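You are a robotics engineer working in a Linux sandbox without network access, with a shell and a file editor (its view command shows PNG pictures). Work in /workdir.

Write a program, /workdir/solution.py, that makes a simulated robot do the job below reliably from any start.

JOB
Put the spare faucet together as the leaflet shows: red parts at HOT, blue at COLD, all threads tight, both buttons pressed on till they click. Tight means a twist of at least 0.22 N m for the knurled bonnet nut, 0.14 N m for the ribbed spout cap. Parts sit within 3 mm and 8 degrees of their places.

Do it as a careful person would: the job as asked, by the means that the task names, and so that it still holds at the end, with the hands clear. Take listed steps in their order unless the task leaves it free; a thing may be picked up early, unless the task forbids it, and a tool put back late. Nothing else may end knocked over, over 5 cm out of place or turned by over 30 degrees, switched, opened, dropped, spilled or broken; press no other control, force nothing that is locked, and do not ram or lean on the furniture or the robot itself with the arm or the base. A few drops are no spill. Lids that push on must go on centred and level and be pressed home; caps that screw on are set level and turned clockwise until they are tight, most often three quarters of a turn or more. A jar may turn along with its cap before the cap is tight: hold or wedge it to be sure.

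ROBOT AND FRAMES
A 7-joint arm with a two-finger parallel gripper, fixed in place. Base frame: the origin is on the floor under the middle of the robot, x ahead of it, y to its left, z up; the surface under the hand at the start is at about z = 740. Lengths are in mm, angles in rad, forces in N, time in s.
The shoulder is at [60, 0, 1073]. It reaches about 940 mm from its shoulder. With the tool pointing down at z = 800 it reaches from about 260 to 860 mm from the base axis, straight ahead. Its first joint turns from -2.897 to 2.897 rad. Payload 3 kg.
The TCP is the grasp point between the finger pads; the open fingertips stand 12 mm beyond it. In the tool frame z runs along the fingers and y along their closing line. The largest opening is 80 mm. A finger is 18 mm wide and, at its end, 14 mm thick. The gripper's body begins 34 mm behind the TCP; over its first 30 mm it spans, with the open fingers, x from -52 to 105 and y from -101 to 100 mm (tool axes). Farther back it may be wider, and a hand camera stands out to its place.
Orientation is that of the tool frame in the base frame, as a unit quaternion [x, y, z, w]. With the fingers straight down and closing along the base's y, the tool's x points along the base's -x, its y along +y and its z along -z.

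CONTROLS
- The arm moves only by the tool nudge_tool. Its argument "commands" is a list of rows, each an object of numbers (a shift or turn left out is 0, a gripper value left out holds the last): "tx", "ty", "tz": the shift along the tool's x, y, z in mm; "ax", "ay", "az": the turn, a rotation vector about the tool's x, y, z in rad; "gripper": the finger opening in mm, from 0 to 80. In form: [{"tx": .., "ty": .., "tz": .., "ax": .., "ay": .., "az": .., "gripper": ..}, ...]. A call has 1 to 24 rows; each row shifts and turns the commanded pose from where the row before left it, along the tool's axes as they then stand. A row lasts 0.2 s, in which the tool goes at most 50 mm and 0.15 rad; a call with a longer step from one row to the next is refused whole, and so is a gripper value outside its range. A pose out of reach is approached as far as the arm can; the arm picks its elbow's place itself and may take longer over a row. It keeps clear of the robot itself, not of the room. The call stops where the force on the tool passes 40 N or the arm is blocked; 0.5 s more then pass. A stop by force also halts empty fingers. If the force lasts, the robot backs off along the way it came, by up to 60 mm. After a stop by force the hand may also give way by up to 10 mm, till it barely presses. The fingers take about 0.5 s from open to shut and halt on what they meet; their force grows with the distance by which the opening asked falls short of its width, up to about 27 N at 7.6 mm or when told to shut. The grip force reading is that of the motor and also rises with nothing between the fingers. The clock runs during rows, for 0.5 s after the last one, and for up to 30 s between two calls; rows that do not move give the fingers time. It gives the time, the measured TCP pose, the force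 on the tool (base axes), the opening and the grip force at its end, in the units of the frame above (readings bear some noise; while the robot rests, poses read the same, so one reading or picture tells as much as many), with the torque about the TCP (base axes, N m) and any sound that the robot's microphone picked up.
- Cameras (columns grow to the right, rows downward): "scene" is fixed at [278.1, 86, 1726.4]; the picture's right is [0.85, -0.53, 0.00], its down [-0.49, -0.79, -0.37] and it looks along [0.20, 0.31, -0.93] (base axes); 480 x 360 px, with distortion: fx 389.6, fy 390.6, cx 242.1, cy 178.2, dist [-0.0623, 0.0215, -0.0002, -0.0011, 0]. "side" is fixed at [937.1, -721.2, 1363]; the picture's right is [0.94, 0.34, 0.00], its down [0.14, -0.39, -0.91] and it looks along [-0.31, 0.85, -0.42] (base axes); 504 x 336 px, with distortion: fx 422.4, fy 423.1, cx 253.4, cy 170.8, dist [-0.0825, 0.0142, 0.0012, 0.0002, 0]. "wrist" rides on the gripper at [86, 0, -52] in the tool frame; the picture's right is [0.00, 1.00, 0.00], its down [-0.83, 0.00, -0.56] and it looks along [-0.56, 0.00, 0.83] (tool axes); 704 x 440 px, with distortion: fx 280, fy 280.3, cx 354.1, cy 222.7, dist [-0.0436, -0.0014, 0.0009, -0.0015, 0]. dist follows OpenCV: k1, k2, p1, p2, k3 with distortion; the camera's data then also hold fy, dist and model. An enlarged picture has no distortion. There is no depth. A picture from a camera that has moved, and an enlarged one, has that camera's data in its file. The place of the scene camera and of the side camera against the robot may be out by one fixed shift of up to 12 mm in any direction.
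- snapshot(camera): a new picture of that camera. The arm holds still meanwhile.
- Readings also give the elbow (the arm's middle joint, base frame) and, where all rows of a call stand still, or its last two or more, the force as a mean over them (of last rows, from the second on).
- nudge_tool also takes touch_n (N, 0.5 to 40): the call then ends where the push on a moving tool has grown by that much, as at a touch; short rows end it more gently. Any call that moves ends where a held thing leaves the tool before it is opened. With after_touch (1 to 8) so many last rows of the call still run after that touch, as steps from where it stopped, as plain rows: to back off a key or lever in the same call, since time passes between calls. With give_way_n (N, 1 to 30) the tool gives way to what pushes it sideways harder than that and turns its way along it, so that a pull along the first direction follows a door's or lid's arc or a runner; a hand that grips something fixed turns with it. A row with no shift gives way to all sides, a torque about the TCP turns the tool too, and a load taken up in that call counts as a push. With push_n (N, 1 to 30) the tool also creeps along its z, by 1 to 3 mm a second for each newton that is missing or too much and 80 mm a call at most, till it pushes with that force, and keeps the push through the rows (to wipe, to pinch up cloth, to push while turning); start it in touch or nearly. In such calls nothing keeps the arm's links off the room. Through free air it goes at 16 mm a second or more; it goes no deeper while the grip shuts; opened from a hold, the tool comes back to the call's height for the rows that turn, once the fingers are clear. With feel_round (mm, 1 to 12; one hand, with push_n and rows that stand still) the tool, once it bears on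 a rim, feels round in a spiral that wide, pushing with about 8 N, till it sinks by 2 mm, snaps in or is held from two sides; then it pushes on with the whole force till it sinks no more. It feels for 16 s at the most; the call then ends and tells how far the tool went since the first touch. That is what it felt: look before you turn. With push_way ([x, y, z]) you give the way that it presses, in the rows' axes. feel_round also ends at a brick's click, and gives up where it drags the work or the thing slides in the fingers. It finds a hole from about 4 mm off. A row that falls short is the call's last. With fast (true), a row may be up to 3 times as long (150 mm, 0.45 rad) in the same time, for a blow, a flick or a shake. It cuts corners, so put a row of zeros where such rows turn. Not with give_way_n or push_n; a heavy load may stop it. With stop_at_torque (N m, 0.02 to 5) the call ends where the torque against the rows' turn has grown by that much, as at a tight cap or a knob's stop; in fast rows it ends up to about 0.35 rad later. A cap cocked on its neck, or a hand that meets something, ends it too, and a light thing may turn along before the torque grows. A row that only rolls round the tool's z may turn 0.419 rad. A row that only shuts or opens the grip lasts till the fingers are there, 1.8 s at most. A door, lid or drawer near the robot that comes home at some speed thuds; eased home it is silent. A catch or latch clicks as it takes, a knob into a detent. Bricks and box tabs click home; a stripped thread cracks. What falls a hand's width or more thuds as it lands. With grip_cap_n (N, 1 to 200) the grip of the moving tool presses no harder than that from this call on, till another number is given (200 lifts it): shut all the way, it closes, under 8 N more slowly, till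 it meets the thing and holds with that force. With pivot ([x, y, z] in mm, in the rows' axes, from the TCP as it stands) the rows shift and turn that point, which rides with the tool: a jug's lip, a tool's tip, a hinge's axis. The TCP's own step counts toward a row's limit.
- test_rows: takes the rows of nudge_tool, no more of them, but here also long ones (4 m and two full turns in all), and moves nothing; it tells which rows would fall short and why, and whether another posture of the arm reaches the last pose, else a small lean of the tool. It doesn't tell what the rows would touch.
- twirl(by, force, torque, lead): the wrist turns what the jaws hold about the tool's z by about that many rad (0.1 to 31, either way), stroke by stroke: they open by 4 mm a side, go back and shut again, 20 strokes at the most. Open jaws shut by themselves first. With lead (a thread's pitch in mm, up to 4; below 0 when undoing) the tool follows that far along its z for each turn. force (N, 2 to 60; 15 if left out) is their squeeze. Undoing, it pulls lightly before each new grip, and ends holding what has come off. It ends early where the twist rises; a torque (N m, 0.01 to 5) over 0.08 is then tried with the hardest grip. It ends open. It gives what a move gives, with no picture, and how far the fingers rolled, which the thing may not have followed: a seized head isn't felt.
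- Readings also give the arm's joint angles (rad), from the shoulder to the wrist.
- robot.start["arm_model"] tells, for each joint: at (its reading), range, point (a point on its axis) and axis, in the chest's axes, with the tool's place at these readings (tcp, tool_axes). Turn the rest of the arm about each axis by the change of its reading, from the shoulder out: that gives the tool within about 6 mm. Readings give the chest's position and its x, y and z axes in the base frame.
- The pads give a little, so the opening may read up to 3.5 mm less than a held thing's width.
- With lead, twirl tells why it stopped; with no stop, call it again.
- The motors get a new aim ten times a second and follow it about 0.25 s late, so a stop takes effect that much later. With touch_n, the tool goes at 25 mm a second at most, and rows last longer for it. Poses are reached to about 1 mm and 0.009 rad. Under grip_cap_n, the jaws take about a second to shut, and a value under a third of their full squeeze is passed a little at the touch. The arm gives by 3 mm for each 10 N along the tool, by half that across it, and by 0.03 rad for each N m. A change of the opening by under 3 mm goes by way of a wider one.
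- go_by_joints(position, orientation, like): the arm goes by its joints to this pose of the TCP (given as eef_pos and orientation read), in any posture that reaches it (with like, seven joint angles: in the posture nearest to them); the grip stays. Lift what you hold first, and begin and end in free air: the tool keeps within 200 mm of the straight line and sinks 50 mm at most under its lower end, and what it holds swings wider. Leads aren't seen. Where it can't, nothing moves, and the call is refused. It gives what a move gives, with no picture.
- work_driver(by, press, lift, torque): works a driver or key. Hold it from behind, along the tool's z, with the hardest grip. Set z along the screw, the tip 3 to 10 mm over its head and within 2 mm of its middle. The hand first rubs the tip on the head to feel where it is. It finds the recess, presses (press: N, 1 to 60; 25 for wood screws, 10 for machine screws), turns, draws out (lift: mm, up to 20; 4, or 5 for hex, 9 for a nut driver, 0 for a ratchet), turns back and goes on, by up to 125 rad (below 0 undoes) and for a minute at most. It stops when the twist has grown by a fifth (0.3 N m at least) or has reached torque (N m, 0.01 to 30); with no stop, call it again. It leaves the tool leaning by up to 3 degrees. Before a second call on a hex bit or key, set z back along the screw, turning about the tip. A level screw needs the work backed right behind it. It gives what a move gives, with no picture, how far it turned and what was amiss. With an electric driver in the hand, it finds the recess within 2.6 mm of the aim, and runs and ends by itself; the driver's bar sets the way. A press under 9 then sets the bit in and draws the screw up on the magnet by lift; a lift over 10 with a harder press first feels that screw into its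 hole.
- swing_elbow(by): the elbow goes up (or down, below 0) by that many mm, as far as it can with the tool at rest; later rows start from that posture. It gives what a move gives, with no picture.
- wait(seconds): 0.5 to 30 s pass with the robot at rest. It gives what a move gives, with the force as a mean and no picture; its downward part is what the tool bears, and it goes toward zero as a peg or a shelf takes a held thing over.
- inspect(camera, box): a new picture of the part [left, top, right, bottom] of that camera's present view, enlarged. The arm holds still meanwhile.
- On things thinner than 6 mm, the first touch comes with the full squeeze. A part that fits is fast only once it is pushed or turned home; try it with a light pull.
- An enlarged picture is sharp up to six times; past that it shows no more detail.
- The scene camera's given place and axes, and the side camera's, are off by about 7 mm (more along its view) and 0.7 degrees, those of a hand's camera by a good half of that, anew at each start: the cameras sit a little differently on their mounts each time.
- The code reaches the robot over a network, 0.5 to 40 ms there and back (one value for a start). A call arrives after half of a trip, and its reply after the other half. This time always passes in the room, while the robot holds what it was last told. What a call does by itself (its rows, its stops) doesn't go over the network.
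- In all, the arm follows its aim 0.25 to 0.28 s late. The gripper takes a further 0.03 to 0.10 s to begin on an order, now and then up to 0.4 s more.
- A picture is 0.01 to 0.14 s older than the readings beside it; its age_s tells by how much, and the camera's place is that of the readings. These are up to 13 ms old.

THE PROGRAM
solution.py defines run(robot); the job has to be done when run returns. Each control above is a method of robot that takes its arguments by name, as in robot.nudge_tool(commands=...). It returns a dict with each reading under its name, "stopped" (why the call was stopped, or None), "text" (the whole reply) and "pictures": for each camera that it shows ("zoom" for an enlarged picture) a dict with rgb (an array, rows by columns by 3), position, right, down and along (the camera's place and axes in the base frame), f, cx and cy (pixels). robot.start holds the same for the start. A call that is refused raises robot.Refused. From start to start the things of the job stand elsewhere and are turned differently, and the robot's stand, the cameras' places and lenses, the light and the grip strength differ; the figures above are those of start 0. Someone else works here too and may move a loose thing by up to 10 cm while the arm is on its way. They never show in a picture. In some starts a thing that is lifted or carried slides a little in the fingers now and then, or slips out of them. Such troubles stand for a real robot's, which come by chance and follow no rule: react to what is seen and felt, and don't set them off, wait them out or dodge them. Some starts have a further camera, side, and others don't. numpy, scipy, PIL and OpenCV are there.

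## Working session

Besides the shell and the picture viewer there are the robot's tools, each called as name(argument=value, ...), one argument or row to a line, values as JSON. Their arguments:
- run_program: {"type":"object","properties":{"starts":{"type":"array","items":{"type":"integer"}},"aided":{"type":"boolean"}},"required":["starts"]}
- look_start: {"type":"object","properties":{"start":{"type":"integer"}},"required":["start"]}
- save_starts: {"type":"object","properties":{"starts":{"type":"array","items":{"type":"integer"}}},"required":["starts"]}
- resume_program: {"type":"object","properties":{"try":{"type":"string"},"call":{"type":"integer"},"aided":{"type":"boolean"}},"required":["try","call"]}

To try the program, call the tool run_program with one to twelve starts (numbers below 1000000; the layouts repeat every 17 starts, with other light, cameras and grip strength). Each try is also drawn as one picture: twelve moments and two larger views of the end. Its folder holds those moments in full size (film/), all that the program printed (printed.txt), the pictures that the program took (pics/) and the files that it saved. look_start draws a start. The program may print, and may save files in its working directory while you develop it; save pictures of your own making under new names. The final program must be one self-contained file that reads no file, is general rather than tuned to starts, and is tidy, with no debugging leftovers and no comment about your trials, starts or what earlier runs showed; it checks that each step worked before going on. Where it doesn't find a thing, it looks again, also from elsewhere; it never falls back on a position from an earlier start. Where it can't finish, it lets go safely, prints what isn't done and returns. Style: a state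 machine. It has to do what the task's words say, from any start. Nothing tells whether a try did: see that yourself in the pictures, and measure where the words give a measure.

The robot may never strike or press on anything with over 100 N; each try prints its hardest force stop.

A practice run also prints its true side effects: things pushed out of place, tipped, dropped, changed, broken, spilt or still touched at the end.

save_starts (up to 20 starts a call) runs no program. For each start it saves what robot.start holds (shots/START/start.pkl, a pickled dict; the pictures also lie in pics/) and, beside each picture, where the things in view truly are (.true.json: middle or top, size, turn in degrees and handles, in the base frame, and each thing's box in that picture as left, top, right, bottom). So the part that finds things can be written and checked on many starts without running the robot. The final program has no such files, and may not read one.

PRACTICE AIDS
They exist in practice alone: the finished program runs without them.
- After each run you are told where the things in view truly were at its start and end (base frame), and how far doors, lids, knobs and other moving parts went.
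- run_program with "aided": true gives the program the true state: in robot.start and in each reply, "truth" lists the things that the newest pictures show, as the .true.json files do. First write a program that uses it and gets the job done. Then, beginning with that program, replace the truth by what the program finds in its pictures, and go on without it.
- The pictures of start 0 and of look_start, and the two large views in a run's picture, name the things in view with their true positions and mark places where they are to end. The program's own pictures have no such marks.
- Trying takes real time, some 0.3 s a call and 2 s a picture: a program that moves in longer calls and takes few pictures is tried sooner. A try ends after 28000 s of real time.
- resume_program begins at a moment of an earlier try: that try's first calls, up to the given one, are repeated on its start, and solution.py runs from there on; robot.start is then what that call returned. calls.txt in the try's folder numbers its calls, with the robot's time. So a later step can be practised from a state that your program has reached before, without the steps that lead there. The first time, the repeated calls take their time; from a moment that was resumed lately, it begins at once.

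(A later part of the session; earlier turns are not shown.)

```bash
cd /workdir && ls && cat dev/build.sh && wc -l src/*.py && awk 'length>120{print FILENAME": "FNR": "length}' src/*.py; df -h /workdir | tail -1
```

```text
__pycache__
dev
pics
runs
shots
solution.py
src
start0
view
#!/bin/bash
cd /workdir; cat src/[0-9]*.py > solution.py; for f in "$@"; do cat $f >> solution.py; done; python3 -m py_compile solution.py && wc -l solution.py
    97 src/10_core.py
   147 src/20_shapes.py
   125 src/25_parts.py
   279 src/30_view.py
   226 src/40_arm.py
   182 src/50_room.py
   360 src/60_find.py
   420 src/65_bench.py
   575 src/70_job.py
  2411 total
src/50_room.py: 91: 122
src/70_job.py: 418: 123
/dev/vda        252G  6.0G   76G   8% /
```

```bash
cd /workdir && cat src/10_core.py src/20_shapes.py src/25_parts.py
```

```text
from collections import Counter
from contextlib import suppress
from dataclasses import dataclass
from enum import Enum, auto
from functools import cached_property, lru_cache
from itertools import dropwhile, islice, product

import numpy as np
import cv2
from scipy.optimize import least_squares
from scipy.spatial.transform import Rotation

# ------------------------------------------------------------------ geometry
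# Lengths are in mm, angles in rad; a pose is a 4 x 4 matrix.

UP = np.array([0.0, 0.0, 1.0])


def unit(v):
    v = np.asarray(v, float)
    return v / (np.linalg.norm(v, axis=-1, keepdims=True) + 1e-12)


def pose(at=(0, 0, 0), turn=(0, 0, 0)):
    """A pose from a place and a rotation vector or matrix."""
    out = np.eye(4)
    turn = np.asarray(turn, float)
    out[:3, :3] = turn if turn.ndim == 2 else cv2.Rodrigues(turn)[0]
    out[:3, 3] = at
    return out


def inverse(frame):
    return pose(-frame[:3, :3].T @ frame[:3, 3], frame[:3, :3].T)


def carry(frame, points):
    return np.asarray(points, float) @ frame[:3, :3].T + frame[:3, 3]


def turn_of(frame):
    return Rotation.from_matrix(frame[:3, :3]).as_rotvec()


def spin(angle):
    return pose(turn=(0, 0, angle))


def raised(frame, height):
    return pose(UP * height) @ frame


def turned(frame, about, turn):
    """A pose after a turn (a rotation vector) about a point."""
    return pose(about, turn) @ pose(-np.asarray(about)) @ frame


def heading(v):
    return float(np.arctan2(v[1], v[0]))


def level(angle):
    return np.array([np.cos(angle), np.sin(angle), 0.0])


def wrap(angle, period=2 * np.pi):
    return (angle + period / 2) % period - period / 2


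def angle_between(a, b):
    return float(np.arctan2(np.linalg.norm(np.cross(a, b)), np.dot(a, b)))


def swing(a, b):
    """The shortest rotation that takes direction a to direction b."""
    return pose(turn=unit(np.cross(a, b)) * angle_between(a, b))


def spaced(low, high, gap):
    """Values from low to high, at most gap apart."""
    return np.linspace(low, high, max(2, int(np.ceil((high - low) / gap)) + 1))


def lattice(xs, ys, zs):
    """Every point with one value from each list, indexed as the lists are."""
    return np.stack(np.meshgrid(xs, ys, zs, indexing="ij"), -1).astype(float)


def ring_of(radius, gap):
    """Unit vectors round the z axis, about gap apart at this radius."""
    angles = np.linspace(0, 2 * np.pi, max(6, 2 * int(np.pi * radius / gap)), endpoint=False)
    return np.stack([np.cos(angles), np.sin(angles), 0 * angles], 1)


def joined(groups):
    """Stacks a list of equally long tuples of arrays, column by column."""
    return [np.concatenate(column) for column in zip(*groups)]


# -------------------------------------------------------------------- shapes

GREEN, WHITE, BLACK, RED, BLUE, BRASS, WOOD, OTHER, UNSEEN = range(9)
NO_POINTS = np.zeros((0, 3))


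class Drum:
    """A cylinder or tube round its z axis; rims are the (radius, z) of the circles that show."""

    def __init__(self, radius, low, high, tint=OTHER, rims=(), bore=0.0, sides=True, frame=None):
        self.radius, self.low, self.high, self.tint = radius, low, high, tint
        self.rims, self.bore, self.sides = rims, bore, sides
        self.grain = 5.0
        self.frame = pose() if frame is None else frame

    def distance(self, points):
        out = np.hypot(points[..., 0], points[..., 1])
        across = np.maximum(out - self.radius, self.bore - out) if self.bore else out - self.radius
        along = np.maximum(self.low - points[..., 2], points[..., 2] - self.high)
        return (np.hypot(np.maximum(across, 0), np.maximum(along, 0))
                + np.minimum(np.maximum(across, along), 0))

    def edges(self, eye, gap):
        """Points and tangents of the rims, and of the outline as seen from eye."""
        lines = [(NO_POINTS, NO_POINTS)]
        for radius, z in self.rims:
            spokes = ring_of(radius, gap)
            lines.append((spokes * radius + UP * z, spokes[:, [1, 0, 2]] * [-1, 1, 0]))
        away = np.hypot(eye[0], eye[1])
        if self.sides and away > 1.5 * self.radius:
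            slant = away / np.linalg.norm(eye)
            heights = spaced(self.low + 1, self.high - 1, gap / max(slant, 0.1))[:, None] * UP
            for side in (-1, 1):
                spoke = level(heading(eye) + side * np.arccos(self.radius / away))
                lines.append((heights + spoke * self.radius, 0 * heights + UP))
        return joined(lines)

    def skin(self, gap, inset=0.0):
        """Points and normals all over the outside."""
        spokes = ring_of(self.radius, gap)
        bands = [(spokes * self.radius + UP * z, spokes)
                 for z in spaced(self.low + inset, self.high - inset, gap)]
        for radius in spaced(self.bore + inset, self.radius - inset, gap):
            spokes = ring_of(radius, gap)
            bands.append((spokes * radius + UP * self.low, 0 * spokes - UP))
            bands.append((spokes * radius + UP * self.high, 0 * spokes + UP))
        return joined(bands)


class Block:
    """A box between the given bounds."""

    def __init__(self, xs, ys, zs, tint=OTHER, lines=False, frame=None):
        self.bounds = np.sort(np.array([xs, ys, zs], float))
        self.tint, self.lines = tint, lines
        self.grain = np.ptp(self.bounds, axis=1).max() / 10
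        self.frame = pose() if frame is None else frame

    def distance(self, points):
        out = np.maximum(self.bounds[:, 0] - points, points - self.bounds[:, 1])
        return np.linalg.norm(np.maximum(out, 0), axis=-1) + np.minimum(out.max(-1), 0)

    def edges(self, eye, gap):
        lines = [(NO_POINTS, NO_POINTS)]
        for axis in range(3) if self.lines else ():
            points = lattice(*[spaced(low + 1, high - 1, gap) if k == axis else (low, high)
                               for k, (low, high) in enumerate(self.bounds)]).reshape(-1, 3)
            lines.append((points, 0 * points + np.eye(3)[axis]))
        return joined(lines)

    def skin(self, gap, inset=0.0):
        faces = []
        for axis in range(3):
            for sign, end in zip((-1, 1), self.bounds[axis]):
                points = lattice(*[[end] if k == axis else spaced(low + inset, high - inset, gap)
                                   for k, (low, high) in enumerate(self.bounds)]).reshape(-1, 3)
                faces.append((points, 0 * points + sign * np.eye(3)[axis]))
        return joined(faces)


class Shape:
    """A rigid thing made of drums and blocks; loops are further edges that show, as closed polygons."""

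    def __init__(self, *pieces, loops=()):
        self.pieces, self.loops = pieces, loops
        self.into = [inverse(piece.frame) for piece in pieces]
        self.hulls = [carry(piece.frame, piece.skin(piece.grain)[0]) for piece in pieces]
        self.hull = np.concatenate(self.hulls)
        self.middle = (self.hull.min(0) + self.hull.max(0)) / 2
        self.size = np.linalg.norm(self.hull - self.middle, axis=1).max()

    def gather(self, sample):
        return joined([(carry(piece.frame, points), ways @ piece.frame[:3, :3].T)
                       for piece in self.pieces for points, ways in [sample(piece)]])

    def distance(self, points):
        return np.min([piece.distance(carry(into, points))
                       for piece, into in zip(self.pieces, self.into)], axis=0)

    def edges(self, eye, gap):
        def sample(piece):
            return piece.edges(carry(inverse(piece.frame), eye), gap)
        sides = [(loop, np.roll(loop, -1, 0) - loop) for loop in self.loops]
        return joined([self.gather(sample), *((start + side / 2, unit(side)) for start, side in sides)])

    def hides(self, points, eye):
        """Which of the points cannot be seen from eye because this shape is in the way."""
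        ways = unit(eye - points)
        nearest = np.maximum(((self.middle - points) * ways).sum(1), 0)
        near = np.linalg.norm(points + ways * nearest[:, None] - self.middle, axis=1) < self.size
        hidden = np.zeros(len(points), bool)
        if near.any():
            steps = np.r_[0.7, 1.5, 2.5, np.arange(4, 2 * self.size + 4, max(2.0, self.size / 15))]
            steps = np.minimum(steps + np.maximum(nearest[near, None] - self.size, 0),
                               np.linalg.norm(eye - points[near, None], axis=2))
            path = points[near, None] + ways[near, None] * steps[..., None]
            hidden[near] = self.distance(path).min(1) < -0.55
        return hidden

    @cached_property
    def skin(self):
        return self.gather(lambda piece: piece.skin(4.0))[0]

    @cached_property
    def spots(self):
        """Surface points with their normals and tints."""
        gap = float(np.clip(self.size / 6, 2.0, 4.0))
        return joined([(carry(piece.frame, points), normals @ piece.frame[:3, :3].T,
                        np.full(len(points), piece.tint))
                       for piece in self.pieces for points, normals in [piece.skin(gap, 1.4)]])


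def star(points, inner, outer, z):
    """A star-shaped loop with its inner corners on the axes, in short sides."""
    corners = np.array([level(k * np.pi / points) * (inner, outer)[k % 2] + z * UP for k in range(2 * points)])
    return np.linspace(corners, np.roll(corners, -1, 0), 4, endpoint=False, axis=1).reshape(-1, 3)


def square(side, z):
    return star(4, side / 2, side / np.sqrt(2), z)


def pipe(start, end, radius, tint, sides=True):
    way = np.subtract(end, start)
    return Drum(radius, 0, np.linalg.norm(way), tint, sides=sides, frame=pose(start) @ swing(UP, way))


# ------------------------------------------------------------------- the kit
# A part's origin is the middle of its underside. The faucet's origin is on the table
# under the middle post, with x away from the labels and y along the row of posts.

VALVE_SPAN = 101.6
VALVE_TOP = 65.3
DOT_AHEAD, DOT_HEIGHT = 36.0, 29.8
LEDGES = (9.0, 29.3, 44.0)

SEAT = Shape(Drum(8.7, 0, 10, BLACK, [(8.5, 0.3), (8.5, 9.7), (4.0, 10)], bore=4.0))
NUT = Shape(Drum(17.7, 0, 14, BRASS, [(17.7, 0.3), (17.4, 13.6), (7.0, 14), (14.0, 0.3)], bore=7.0))
BELL = Shape(Drum(22.5, 3, 29, WHITE, bore=7.3),
             Drum(21.2, 29, 31.3, WHITE, [(21.2, 31.3), (7.3, 33)], bore=7.3, sides=False),
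             Drum(24.0, 0, 3, OTHER, [(23.9, 0.3), (19.3, 0.2)], bore=19.3, sides=False))
KNOB = Shape(Drum(19.7, 15.8, 22, WHITE, [(19.4, 21.6), (9.7, 20.6)], bore=9.3, sides=False),
             Drum(20.6, 0, 15.8, WHITE, bore=5.4, sides=False),
             loops=[square(8.7, 15.8), square(8.6, 0.8), star(8, 20.0, 22.1, 0.0), star(8, 20.0, 22.1, 15.8)])
STEM = Shape(Block((-4, 4), (-4, 4), (23.5, 38.2), WHITE, lines=True), Drum(3.0, 38.2, 46.5, WHITE, sides=False))
DIVERTER = Shape(Drum(6.0, 0, 8.5, BRASS, [(5.7, 0.3), (5.8, 8.2)]),
                 Drum(4.0, 8.5, 15.5, BRASS),
                 Drum(6.0, 15.5, 30, BRASS, [(5.8, 15.8), (5.7, 29.7)]))
RING = Shape(Drum(17.0, 0, 9, WHITE, [(16.8, 0.3), (16.8, 8.6), (12.6, 8.6), (12.5, 0.3)], bore=12.4))
CAP = Shape(Drum(16.9, 0, 19.5, WHITE, [(16.7, 0.3), (11.15, 0)]),
            Drum(15.9, 19.5, 21.5, WHITE, [(15.9, 21.3)], sides=False))

ELBOW = [np.array([137.8 + 14 * np.sin(a), 0, 42.5 + 14 * np.cos(a)]) for a in np.linspace(-0.34, np.pi / 2, 5)]
TUBE_START, TUBE_END = np.array([16.0, 0, 14.5]), ELBOW[0]
TUBE_WAY = unit(TUBE_END - TUBE_START)
SPOUT = Shape(Drum(17.0, 0, 30, WHITE, [(16.85, 0.0), (16.85, 29.7), (12.2, 29.7)], bore=12.2),
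              pipe(TUBE_START, TUBE_END, 8.6, WHITE),
              *(pipe(start, end, 8.6, WHITE) for start, end in zip(ELBOW, ELBOW[1:])),
              Drum(10.7, 30.8, 44.5, WHITE, [(10.4, 31.1), (10.4, 44.2)], frame=pose((151.8, 0, 0))))


def cartridge_shape(tint):
    return Shape(Drum(8.7, 0, 11, tint, [(8.4, 0.4)]),
                 Drum(12.5, 11, 14, tint, [(12.3, 11.2), (12.3, 13.8)], sides=False),
                 Drum(6.5, 14, 23.5, tint, [(6.3, 23.3)]),
                 Drum(4.6, 23.5, 39, WHITE, sides=False),
                 Drum(3.0, 39, 46.5, WHITE, [(2.7, 46.0)]))


def button_shape(tint):
    return Shape(Drum(9.0, 0, 13.5, tint, [(8.95, 0.2), (8.35, 13.2), (3.75, 0), (3.1, 0.4)]))


def valve_pieces(side):
    post = Drum(13.5, 44, VALVE_TOP, BRASS, [(13.4, VALVE_TOP - 0.1), (9.2, VALVE_TOP - 0.7)],
                bore=9.1, frame=pose((0, side * VALVE_SPAN, 0)))
    dot = Drum(6.5, DOT_HEIGHT - 0.3, DOT_HEIGHT, OTHER, [(6.55, DOT_HEIGHT)], sides=False,
               frame=pose((-DOT_AHEAD, side * VALVE_SPAN, 0)))
    deck_end = Drum(27.0, 29, 44, WHITE, sides=False, frame=pose((0, side * 104.0, 0)))
    return post, dot, deck_end


BODY = Shape(Block((-45.2, 40), (-135, 135), (0, 29.3), WOOD),
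             Block((-27, 27), (-118, 118), (29, 44), WHITE),
             Drum(12.0, 44, 82.5, BRASS),
             Drum(10.0, 82.5, 91.5, BRASS, [(9.85, 91.2), (6.35, 90.6)], bore=6.4),
             *valve_pieces(-1), *valve_pieces(1))

SPOUT_REST = Shape(Block((-20, 20), (-92, 98), (0, 9), WOOD, lines=True),
                   Drum(11.2, 9, 24.3, WOOD, [(10.7, 24.0)], frame=pose((0, 75.6, 0))),
                   Block((-11.9, 11.9), (-85.8, -66.4), (9, 40.3), WOOD, lines=True))


@dataclass(eq=False)
class Hold:
    """A round stretch of a part that the pads can take, and how far beyond the TCP it then lies."""
    at: tuple
    depth: float
    width: float
    axis: tuple = (0, 0, 1)
    cost: float = 0.0


@dataclass(eq=False)
class Kind:
    """A sort of part. Heights of its underside over the table: where it first meets the faucet,
    where it has surely entered, where it lands when let go, and where it is home.
    It is put on by the first of its holds, and in so many ways (turns about its axis)."""
    name: str
    shape: Shape
    tint: int
    holds: list
    meets: float
    entered: float
    lands: float
    home: float
    ways: int = 24
    either_way_up: bool = False
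    up: tuple = (0, 0, 1)

    @cached_property
    def tilts(self):
        """The angles from upright at which a round part can lie still."""
        angles = np.radians(np.arange(-2, 183, 2))
        heights = np.array([((self.shape.middle - self.shape.hull) @ level(a)[[1, 2, 0]]).max() for a in angles])
        still = angles[1:-1][(heights[1:-1] < heights[:-2]) & (heights[1:-1] < heights[2:])]
        return still[still < 2] if self.either_way_up else still


def waist(height, depth, width):
    return [Hold((0, 0, height), depth, width)]


RUBBER_SEAT = Kind("rubber seat", SEAT, BLACK, waist(8, 10.5, 17.4), 65.3, 62.5, 48, 44, either_way_up=True)
BONNET_NUT = Kind("bonnet nut", NUT, BRASS, waist(8.5, 6.5, 35.6), 101, 65, 63, 59)
CHROME_BELL = Kind("chrome bell", BELL, WHITE, waist(23, 7, 45), 101, 48, 44.3, 44.3)
ACRYLIC_KNOB = Kind("acrylic knob", KNOB, WHITE, waist(9, 6, 44), 101, 81, 78.2, 78.2, ways=4)
BRASS_DIVERTER = Kind("diverter", DIVERTER, BRASS, waist(25, 7, 12), 91.5, 77, 68, 68)
NYLON_RING = Kind("nylon ring", RING, WHITE, waist(5.7, 8.3, 34), 98, 56, 44, 44, either_way_up=True)
SPOUT_CAP = Kind("spout cap", CAP, WHITE, waist(12.5, 5.5, 34), 98, 90, 88.2, 84.5)
TUBE_HOLDS = [Hold(TUBE_START + along * TUBE_WAY, 3.2, 18, TUBE_WAY, abs(along - 46) / 10)
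              for along in (30, 46, 62, 78, 94, 110)]
SWING_SPOUT = Kind("spout", SPOUT, WHITE, [Hold((0, 0, 20), 4, 34), Hold((151.8, 0, 34), 6, 22, cost=4), *TUBE_HOLDS],
                   98, 58, 53, 53, ways=1, up=(-0.21, 0, 0.978))
COLOURS = {RED: "red", BLUE: "blue"}
CARTRIDGES = {tint: Kind(f"{name} cartridge", cartridge_shape(tint), tint,
                         waist(20, 8, 13) + waist(26, 3, 13) + waist(36, 3, 9.5), 65.3, 57, 54.2, 54.2, ways=4)
              for tint, name in COLOURS.items()}
BUTTONS = {tint: Kind(f"{name} button", button_shape(tint), tint, waist(10, 8, 18), 101, 98, 96.2, 94.4)
           for tint, name in COLOURS.items()}
```

```bash
cd /workdir && cat src/30_view.py src/40_arm.py
```

```text
# ------------------------------------------------------------------ pictures

TABLE_GREEN, TABLE_YELLOW = 0.115, 0.02


def remap(image, pixels, how=cv2.INTER_LINEAR, outside=0):
    pixels = np.asarray(pixels, np.float32)
    grid = pixels.reshape(-1, pixels.shape[-2], 2)
    if not grid.size:
        return np.zeros(pixels.shape[:-1] + image.shape[2:], image.dtype)
    out = cv2.remap(image, grid, None, how, borderValue=outside)
    return out.reshape(pixels.shape[:-1] + image.shape[2:])


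def hues(rgb):
    """Greenness, yellowness and brightness of each pixel; shade hardly changes the first two."""
    smooth = cv2.GaussianBlur(rgb.astype(np.float32), (0, 0), 0.9)
    red, green, blue = np.log(smooth + 4).transpose(2, 0, 1)
    return green - (red + blue) / 2, red - blue, smooth.max(2)


class Camera:
    """What is known of a camera beyond its own data: its mounting error and its colour cast."""

    def __init__(self):
        self.error = pose()
        self.cast = np.array([0.01, 0.05])

    def balance(self, rgb):
        green, yellow, bright = hues(rgb)
        table = (green > 0.08) & (abs(yellow) < 0.35) & (bright > 50)
        if table.mean() > 0.05:
            self.cast = np.array([np.median(green[table]) - TABLE_GREEN,
                                  np.median(yellow[table]) - TABLE_YELLOW])


class View:
    """One picture, free of distortion, with its camera; screens are things known to block it."""

    def __init__(self, picture, camera):
        self.camera, self.tool, self.screens = camera, None, []
        self.rgb, self.focal = picture["rgb"], picture["f"]
        self.centre = np.array([picture["cx"], picture["cy"]])
        if np.any(picture.get("dist", 0)):
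            ideal = np.array([[self.focal, 0, self.centre[0]], [0, self.focal, self.centre[1]], [0, 0, 1]])
            real = ideal.copy()
            real[1, 1] = picture["fy"]
            self.rgb = cv2.undistort(self.rgb, real, np.array(picture["dist"], float), None, ideal)
        axes = np.array([picture["right"], picture["down"], picture["along"]]).T
        self.told = pose(picture["position"], Rotation.from_matrix(axes).as_matrix())
        self.extent = np.array(self.rgb.shape[1::-1])
        self.ridge_maps = {}

    @property
    def frame(self):
        return self.told @ self.camera.error

    @property
    def eye(self):
        return self.frame[:3, 3]

    def project(self, points):
        local = carry(inverse(self.frame), points)
        return self.centre + self.focal * local[..., :2] / np.maximum(local[..., 2:], 1e-3)

    def rays(self, pixels):
        flat = (np.asarray(pixels, float) - self.centre) / self.focal
        return unit(np.concatenate([flat, np.ones_like(flat[..., :1])], -1) @ self.frame[:3, :3].T)

    def on_level(self, pixels, z):
        rays = self.rays(pixels)
        return self.eye + rays * (z - self.eye[2]) / np.minimum(rays[..., 2:], -1e-3)

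    def scale(self, point):
        """Pixels per mm at this point."""
        return self.focal / max(carry(inverse(self.frame), point)[2], 1.0)

    def shows(self, pixels, border=2.0):
        return np.all((pixels >= border) & (pixels <= self.extent - 1 - border), axis=-1)

    @cached_property
    def lab(self):
        return cv2.GaussianBlur(cv2.cvtColor(self.rgb.astype(np.float32) / 255, cv2.COLOR_RGB2Lab), (0, 0), 0.7)

    @cached_property
    def tints(self):
        green, yellow, bright = hues(self.rgb)
        green, yellow = green - self.camera.cast[0], yellow - self.camera.cast[1]
        redder = yellow / 2 - green
        tints = np.full(green.shape, OTHER, np.uint8)
        grey = (abs(yellow) < 0.3) & (green > -0.08)
        table = grey & (green > 0.058 + 0.3 * np.maximum(yellow - 0.1, 0))
        usual = np.median(bright[table]) if table.mean() > 0.05 else 140.0
        tints[grey & (bright > 0.45 * usual)] = WHITE
        tints[table] = GREEN
        tints[(yellow > 0.4) & (redder > 0.08) & (redder < 0.55)] = WOOD
        tints[(yellow > 0.75) & (redder < 0.55) & (green > 0.14 + 0.06 * yellow)] = BRASS
        tints[(bright < (0.56 - 2 * np.clip(green, 0, 0.17)) * usual) & (abs(yellow) < 0.4)] = BLACK
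        tints[(redder > 0.55) & (green < -0.22) & (yellow > 0.45)] = RED
        tints[(yellow < -0.5) & (redder < -0.12)] = BLUE
        for shape, frame in self.screens:
            tints[self.cover(shape, frame, 3)] = UNSEEN
        return tints

    def cover(self, shape, frame, margin):
        """The pixels that a shape covers, and those within margin (mm) of them."""
        mask = np.zeros(self.rgb.shape[:2], np.uint8)
        stroke = int(np.clip(2 * margin * self.scale(carry(frame, shape.middle)), 1, 40))
        for hull in shape.hulls:
            pixels = self.project(carry(frame, hull))
            pixels = pixels[self.shows(pixels, -5000)]
            if len(pixels):
                corners = cv2.convexHull(pixels.astype(np.int32))
                cv2.fillConvexPoly(mask, corners, 1)
                cv2.polylines(mask, [corners], True, 1, stroke)
        return mask > 0

    def tints_at(self, points):
        return remap(self.tints, self.project(points), cv2.INTER_NEAREST, UNSEEN)

    def in_sight(self, points, things):
        """Which points are in the picture and behind none of the (shape, pose) pairs."""
        seen = self.shows(self.project(points))
        for shape, frame in [*things, *self.screens]:
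            back = inverse(frame)
            seen[seen] = ~shape.hides(carry(back, points[seen]), carry(back, self.eye))
        return seen

    def outline(self, shape, frame, others=(), gap=1.5):
        """The visible edge points of a shape, their pixels and the normals in the picture."""
        points, tangents = shape.edges(carry(inverse(frame), self.eye), gap)
        points, tangents = carry(frame, points), tangents @ frame[:3, :3].T
        seen = self.in_sight(points, [(shape, frame), *others])
        points, tangents = points[seen], tangents[seen]
        pixels = self.project(points)
        normals = unit(self.project(points + 0.1 * tangents) - pixels)[:, ::-1] * [1, -1]
        return points, pixels, normals

    def nearest_edges(self, pixels, normals, reach):
        """For each pixel the offset along its normal to a sharp edge, and how clear that is (0 to 1)."""
        steps = np.arange(-np.ceil(reach) - 4, np.ceil(reach) + 4.1, 0.5)
        lines = pixels[:, None] + steps[:, None] * normals[:, None]
        along = normals[:, None, ::-1] * [1, -1]
        profile = sum(remap(self.lab, np.clip(lines + k * along, 0, self.extent - 1)) for k in (-1.5, 0, 1.5)) / 3
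        slope = np.linalg.norm(profile[:, 2:] - profile[:, :-2], axis=2)
        here, before, after = slope[:, 6:-6], slope[:, 5:-7], slope[:, 7:-5]
        rise = np.maximum(here - np.minimum(slope[:, :-12], slope[:, 12:]) - 0.3, 0)
        clear = rise / (rise + 0.7) * (here >= before) * (here > after)
        steps = steps[7:-7]
        best = np.arange(len(pixels)), (clear * np.exp(-(steps / reach) ** 2)).argmax(1)
        bend = np.minimum(before[best] - 2 * here[best] + after[best], -1e-6)
        return steps[best[1]] + np.clip(0.25 * (before[best] - after[best]) / bend, -0.5, 0.5), clear[best]

    def ridges(self, shrink):
        """Edge maps for eight directions, of the picture made smaller by a whole factor."""
        if shrink not in self.ridge_maps:
            lab = cv2.blur(self.lab, (2 * (shrink // 2) + 1,) * 2)[::shrink, ::shrink]
            down, across = np.gradient(lab, axis=(0, 1))
            xx, xy, yy = ((a * b).sum(2) for a, b in ((across, across), (across, down), (down, down)))
            slopes = [np.sqrt(np.maximum(c * c * xx + 2 * c * s * xy + s * s * yy, 0))
                      for c, s, _ in (level(k * np.pi / 8).tolist() for k in range(8))]
            maps = []
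            for k in range(8):
                excess = np.maximum(slopes[k] - 1.5 * slopes[k - 4] - 0.3, 0)
                edge = excess / (excess + 1.5)
                maps.append(cv2.GaussianBlur(edge, (0, 0), 0.6) - 0.6 * cv2.GaussianBlur(edge, (0, 0), 2.5))
            self.ridge_maps[shrink] = np.round(100 * np.array(maps)).astype(np.int8)
        return self.ridge_maps[shrink]


# ------------------------------------------------------------------- fitting

ON_TABLE = (5, 5, 0, 0, 0, 0.3)
LYING = (5, 5, 0.3, 0.01, 0.01, 0.3)
ANYHOW = (5, 5, 5, 0.2, 0.2, 0.2)
JUST_TAKEN = (0.15, 0.3, 0.1, 0.003, 0.006, 0.01)
SLID = (0.3, 0.1, 1.0, 0.003, 0.05, 0.01)
SURE = 0.42


def matches(view, shape, frame, reach, others=()):
    """Edge points of a shape, the way that each should move, how far (mm), and how sure that is."""
    points, pixels, normals = view.outline(shape, frame, others)
    scale = view.scale(carry(frame, shape.middle))
    if not len(points):
        return points, points, np.zeros(0), np.zeros(0)
    reach = max(reach * scale, 1.3)
    offsets, clear = view.nearest_edges(pixels, normals, reach)
    rates = np.stack([((view.project(points + 0.1 * axis) - pixels) * normals).sum(1) / 0.1
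                      for axis in np.eye(3)], 1)
    sure = clear / (1 + (2 * offsets / reach) ** 2) ** 2
    return points, unit(rates), offsets / np.linalg.norm(rates, axis=1), sure


def fit(views, shape, frame, slack, reach=2.0, others=(), axes=None, prior=None):
    """Moves a shape onto its edges. slack: how far it may shift along and turn about the
    axes of the pose axes (by default the world's, at its middle) from the pose prior."""
    prior = frame if prior is None else prior
    axes = pose(carry(prior, shape.middle)) if axes is None else axes
    slack, back = np.asarray(slack, float), inverse(axes)
    first = back @ frame @ inverse(prior) @ axes
    change = np.r_[first[:3, 3], turn_of(first)] * (slack > 0)
    for shrink in (1, 0.8, 0.6, 0.45, 0.3, 0.2, 0):
        frame = axes @ pose(change[:3], change[3:]) @ back @ prior
        normal, pull = np.eye(6), -change / np.maximum(slack, 1e-9)
        for view in views:
            points, ways, misses, sure = matches(view, shape, frame, max(reach * shrink, 0.5), others)
            points, ways = carry(back, points) - change[:3], ways @ axes[:3, :3]
            rates = np.hstack([ways, np.cross(points, ways)]) * slack
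            error = 0.2 + 0.5 / view.scale(carry(frame, shape.middle))
            normal += rates.T @ (rates * sure[:, None]) / error ** 2
            pull += rates.T @ (misses * sure) / error ** 2
        change = change + slack * np.linalg.solve(normal, pull)
    return axes @ pose(change[:3], change[3:]) @ back @ prior


def edge_marks(view, shape, frame, others):
    """For each edge point of a shape that should show, how well the picture bears it out (0 to 1)."""
    points, pixels, normals = view.outline(shape, frame, others)
    if len(points) < 15:
        return np.zeros(0)
    allowed = 0.6 + 0.3 * view.scale(carry(frame, shape.middle))
    offsets, clear = view.nearest_edges(pixels, normals, 1.3 * allowed)
    return np.minimum(1.3 * clear, 1) / (1 + (offsets / allowed) ** 4)


def edge_share(view, shape, frame, others=()):
    """The share of a shape's edges that the picture bears out; None if it hardly shows them."""
    marks = edge_marks(view, shape, frame, others)
    return float(marks.mean()) if len(marks) else None


def evidence(views, shape, frame, others):
    """The edges that are borne out, less those that are missing; for telling two poses apart."""
    return sum((edge_marks(view, shape, frame, others) - 0.4).sum() for view in views)


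def tint_share(view, shape, frame, others=()):
    """The share of a shape's upper side that has the right tint; metal may mirror a dark wall."""
    points, normals, tints = shape.spots
    wanted = (normals @ frame[2, :3] > np.where(tints == WHITE, 0.8, 0.5)) & (tints != OTHER)
    points, tints = carry(frame, points[wanted]), tints[wanted]
    seen = view.in_sight(points, [(shape, frame), *others])
    if seen.sum() < 5:
        return 0.0
    shown, tints = view.tints_at(points[seen]), tints[seen]
    mirrors = (tints == WHITE) & np.isin(shown, (WOOD, BLACK)) | (tints == BRASS) & (shown == OTHER)
    return float(np.mean((shown == tints) + 0.6 * mirrors))


def likeness(views, shape, frame, others=()):
    """How well the pictures bear out a shape at this pose, from 0 to 1."""
    edges = [share for view in views for share in [edge_share(view, shape, frame, others)] if share is not None]
    if not edges:
        return 0.0
    return float(np.mean(edges) * min(1.0, 0.15 + max(tint_share(view, shape, frame, others) for view in views)))


def sweep(view, shape, frame, shifts, others=()):
    """A quick edge score of the shape for each of many small shifts."""
    middle = carry(frame, shape.middle)
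    shrink = max(1, round(view.scale(middle) / 1.5))
    points, pixels, normals = view.outline(shape, frame, others, gap=max(2.0, shape.size / 25))
    if len(pixels) < 10:
        return np.zeros(len(shifts))
    maps = view.ridges(shrink)
    kinds = np.round(np.arctan2(normals[:, 1], normals[:, 0]) * 8 / np.pi).astype(int) % 8
    moved = view.project(points + shifts[:, None])
    cells = np.round(np.clip(moved / shrink, 0, np.array(maps.shape[:0:-1]) - 1)).astype(int)
    return (maps[kinds, cells[..., 1], cells[..., 0]] * view.shows(moved)).mean(1)


def patch(radius, gap=1.0, ways=((1, 0, 0), (0, 1, 0))):
    """Shifts that fill a disc spanned by two directions."""
    steps = spaced(-radius, radius, gap)
    flat = np.stack(np.meshgrid(steps, steps), -1).reshape(-1, 2)
    return flat[np.linalg.norm(flat, axis=1) <= radius + 0.01] @ np.asarray(ways, float)


# ------------------------------------------------------------------- the arm

SHOULDER = np.array([60.0, 0.0, 1073.0])
FINGERS_DOWN = pose(turn=(0, np.pi, 0))
CAMERA_TILT = 0.597
CAMERA_MOUNT = pose((86.3, 0, -51.5), (0, -CAMERA_TILT, 0)) @ spin(np.pi / 2)
TWIST_RANGE = (-1.9, 3.5)
STRETCH_RANGE = (243.0, 714.0)
UPPER_ARM, FOREARM, FOREARM_CRANK = 327.0, 393.0, 0.21
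PAD_MIDDLE, FINGERTIP = 3.2, 11.7


def tool_pose(at, yaw, pitch=0.0):
    """Fingers down, with the camera looking toward yaw; pitch leans the fingertips that way."""
    return pose(at) @ spin(yaw) @ pose(turn=(0, -pitch, 0)) @ FINGERS_DOWN


def bearing(point):
    return heading(np.asarray(point) - SHOULDER)


def attitude(tool):
    """A tool pose's lean (a rotation vector) and its yaw, unwound as the wrist would have it."""
    lean = swing(-UP, tool[:3, 2])
    yaw = heading(-(lean[:3, :3].T @ tool[:3, 0]))
    middle = bearing(tool[:3, 3]) + np.mean(TWIST_RANGE)
    return turn_of(lean), middle + wrap(yaw - middle)


def twist_of(tool):
    return attitude(tool)[1] - bearing(tool[:3, 3])


def glide(start, goal, step, turn):
    """Poses from start (left out) to goal, at most step mm and turn rad apart."""
    (lean0, yaw0), (lean1, yaw1) = attitude(start), attitude(goal)
    shift = goal[:3, 3] - start[:3, 3]
    count = max(np.linalg.norm(shift) / step, 1.1 * np.hypot(np.linalg.norm(lean1 - lean0), yaw1 - yaw0) / turn, 1)
    return [pose(start[:3, 3] + k * shift, lean0 + k * (lean1 - lean0))
            @ spin(yaw0 + k * (yaw1 - yaw0)) @ FINGERS_DOWN
            for k in np.linspace(0, 1, int(np.ceil(count)) + 1)[1:]]


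def wrist_of(tool):
    """Roughly the frame of the wrist's hinge: x away from the shoulder, y along the hinge."""
    up = -tool[:3, 2]
    top = tool[:3, 3] + 207 * up
    hinge = unit(np.cross(up, top - SHOULDER))
    out = np.cross(hinge, up)
    return pose(top - 88 * out, np.array([out, hinge, up]).T)


def in_reach(tool, slack=0):
    """Whether the arm can take a pose with its elbow on top and its wrist bent downward.
    slack (1 or -1) widens or narrows the limits a little."""
    span = wrist_of(tool)[:3, 3] - SHOULDER
    stretch = np.linalg.norm(span)
    if not STRETCH_RANGE[0] - 8 * slack < stretch < STRETCH_RANGE[1] + min(4 * slack, 15 * slack):
        return False
    dip = np.arccos((FOREARM ** 2 + stretch ** 2 - UPPER_ARM ** 2) / (2 * FOREARM * stretch)) + FOREARM_CRANK
    forearm = spin(heading(span)) @ pose(turn=(0, dip - np.arcsin(span[2] / stretch), 0))
    along, aside, above = tool[:3, 2] @ forearm[:3, :3]
    twists = twist_of(tool) + np.array([0, np.arctan2(aside, 0.25 - min(above, 0))])
    return (np.arctan2(above, along) < 0.05 + 0.1 * slack
            and TWIST_RANGE[0] - 0.15 * slack < twists.min() and twists.max() < TWIST_RANGE[1] + 0.15 * slack)


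def mismatch(tool, other):
    """How far apart two poses are, in mm at about the size of the hand."""
    return np.linalg.norm((tool - other) * [60, 60, 60, 1])


def sight(yaw, slant):
    """The direction that looks down and toward yaw, at this slant from the vertical."""
    return np.sin(slant) * level(yaw) - np.cos(slant) * UP


def vantage(target, distance, yaw, slant, dip=-0.15):
    """The tool pose from which the camera has this sight of a target."""
    tool = tool_pose((0, 0, 0), yaw, slant - dip - CAMERA_TILT)
    return pose(target - distance * sight(yaw, slant) - carry(tool, CAMERA_MOUNT[:3, 3])) @ tool


def backed(tool, distance):
    return tool @ pose((0, 0, -distance))


@lru_cache(maxsize=None)
def finger_shapes(gap):
    inner = gap / 2
    return [Shape(Block((-8.8, 8.8), (side * inner, side * (inner + 13.5)), (-5.8, FINGERTIP)),
                  Block((-9.5, 9.5), (side * (inner + 9), side * (inner + 20)), (-15, -5.8)),
                  Block((-10.5, 10.5), (side * (inner + 14), side * (inner + 26)), (-37, -15)))
            for side in (-1, 1)]


@lru_cache(maxsize=None)
def hand_points():
    """Points on the hand without its fingers: palm, the box behind it, camera and wrist."""
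    pieces = [(Block((-21, 21), (-101, 101), (-62, -35.5)), 8),
              (Block((-30, 30), (-104, 102), (-110, -62)), 20),
              (Block((-52, -28), (-17, 17), (-88, -39)), 9),
              (Block((-14, 14), (-14, 14), (-25, 4), frame=CAMERA_MOUNT), 8),
              (pipe((90, 0, -65), (30, 0, -95), 8, OTHER), 12),
              (Block((-39, 39), (-90, 95), (-160, -110)), 30),
              (Drum(52, -300, -160), 25)]
    return np.concatenate([carry(piece.frame, piece.skin(gap)[0]) for piece, gap in pieces])


FOREARM_POINTS = carry(swing(UP, (0, 1, 0)), Drum(58, -80, 128).skin(25)[0])


class Arm:
    """The robot's controls in terms of poses, and its hand camera."""

    def __init__(self, robot):
        self.robot, self.reply = robot, robot.start
        self.camera, self.lens = Camera(), robot.start["pictures"]["wrist"]
        self.aim = self.tool
        self.clicked = False

    @property
    def tool(self):
        return pose(self.reply["eef_pos"], Rotation.from_quat(self.reply["orientation"]).as_matrix())

    @property
    def gap(self):
        return self.reply["finger_gap"]

    @property
    def squeezes(self):
        return self.gap > 2 and self.reply["grip_force"] > 4

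    @property
    def contortion(self):
        """How far the upper arm or the forearm has rolled away from the plain posture."""
        return max(abs(self.reply["joint angles"][2]), abs(self.reply["joint angles"][4]) - 0.8)

    def call(self, control, **arguments):
        """Runs a control that gives readings; returns why it was stopped, if it was."""
        self.reply = getattr(self.robot, control)(**arguments)
        self.clicked |= any(sound in str(self.reply.get("heard")) for sound in ("snap", "click"))
        return self.reply["stopped"]

    def nudge(self, rows, **options):
        """Runs any number of rows, and keeps track of the commanded pose."""
        for first in range(0, len(rows), 24):
            batch = rows[first:first + 24]
            stopped = self.call("nudge_tool", commands=batch, **options)
            for row in batch:
                self.aim = self.aim @ pose([row.get(k, 0) for k in ("tx", "ty", "tz")],
                                           [row.get(k, 0) for k in ("ax", "ay", "az")])
            give = 10 + np.linalg.norm(self.reply["force"])
            cut_short = stopped or "push_n" not in options and mismatch(self.aim, self.tool) > give
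            if cut_short or "push_n" in options:
                self.aim = self.tool
            if cut_short:
                return stopped
        return None

    def rows_to(self, goals, step, turn):
        rows, last = [], self.aim
        for goal in goals:
            for frame in glide(last, goal, step, turn):
                change = inverse(last) @ frame
                values = [*change[:3, 3], *turn_of(change)]
                rows.append(dict(zip(("tx", "ty", "tz", "ax", "ay", "az"), map(float, values))))
                last = frame
        return rows

    def move(self, *goals, step=45.0, gap=None, settle=0, **options):
        """Goes straight from goal to goal; returns why the move was stopped, if it was."""
        rows = self.rows_to(goals, step, 0.14)
        if gap is not None:
            rows[0]["gripper"] = float(min(gap, 80))
        return self.nudge(rows + [{}] * settle, **options)

    def trim(self, goal, within=0.6):
        """Corrects the last of a move by the readings; returns why it was stopped, if it was."""
        for _ in range(3):
            miss = inverse(self.tool) @ goal
            if np.linalg.norm(miss[:3, 3] * [1, 1, 0.5]) < within and np.linalg.norm(turn_of(miss)) < 0.014:
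                break
            drift = inverse(self.aim) @ self.tool
            share = 0.8 if np.linalg.norm(drift[:3, 3]) > 1.5 else 0.5
            self.aim = self.aim @ pose(share * drift[:3, 3], 0.5 * turn_of(drift))
            stopped = self.move(goal, step=5.0)
            if stopped:
                return stopped
        return None

    def grip(self, gap):
        return self.nudge([{"gripper": float(min(gap, 80))}])

    def release(self):
        """Opens the fingers a little, and further if they have caught on something."""
        for _ in range(3):
            self.grip(self.gap + 9)
            if not self.squeezes:
                break

    def view_of(self, picture):
        """The picture's axes are read more finely than the tool's, the tool's place more truly."""
        view = View(picture, self.camera)
        tool = pose(self.tool[:3, 3], (view.told @ inverse(CAMERA_MOUNT))[:3, :3])
        view.tool, view.told = tool, tool @ CAMERA_MOUNT
        view.screens = [(finger, tool) for finger in finger_shapes(round(self.gap))]
        return view

    def snapshot(self):
        return self.view_of(self.robot.snapshot(camera="wrist")["pictures"]["wrist"])

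    def look(self, point, radius):
        """An enlarged picture of what lies within radius of a point."""
        local = carry(inverse(self.tool @ CAMERA_MOUNT @ self.camera.error), point)
        extent = np.array(self.lens["rgb"].shape[1::-1])
        flat = local[:2] / max(local[2], 20.0)
        spot = (self.lens["f"] * flat * (1 + self.lens["dist"][0] * min(flat @ flat, 2.0))
                + [self.lens["cx"], self.lens["cy"]])
        half = self.lens["f"] * radius * np.sqrt(1 + flat[1] ** 2) / max(local[2], 20.0)
        half = np.clip(half / extent[1], 1 / 11, 1 / 2) * extent
        spot = np.clip(spot, half, extent - half)
        box = [int(round(v)) for v in (*(spot - half), *(spot + half))]
        return self.view_of(self.robot.inspect(camera="wrist", box=box)["pictures"]["zoom"])
```

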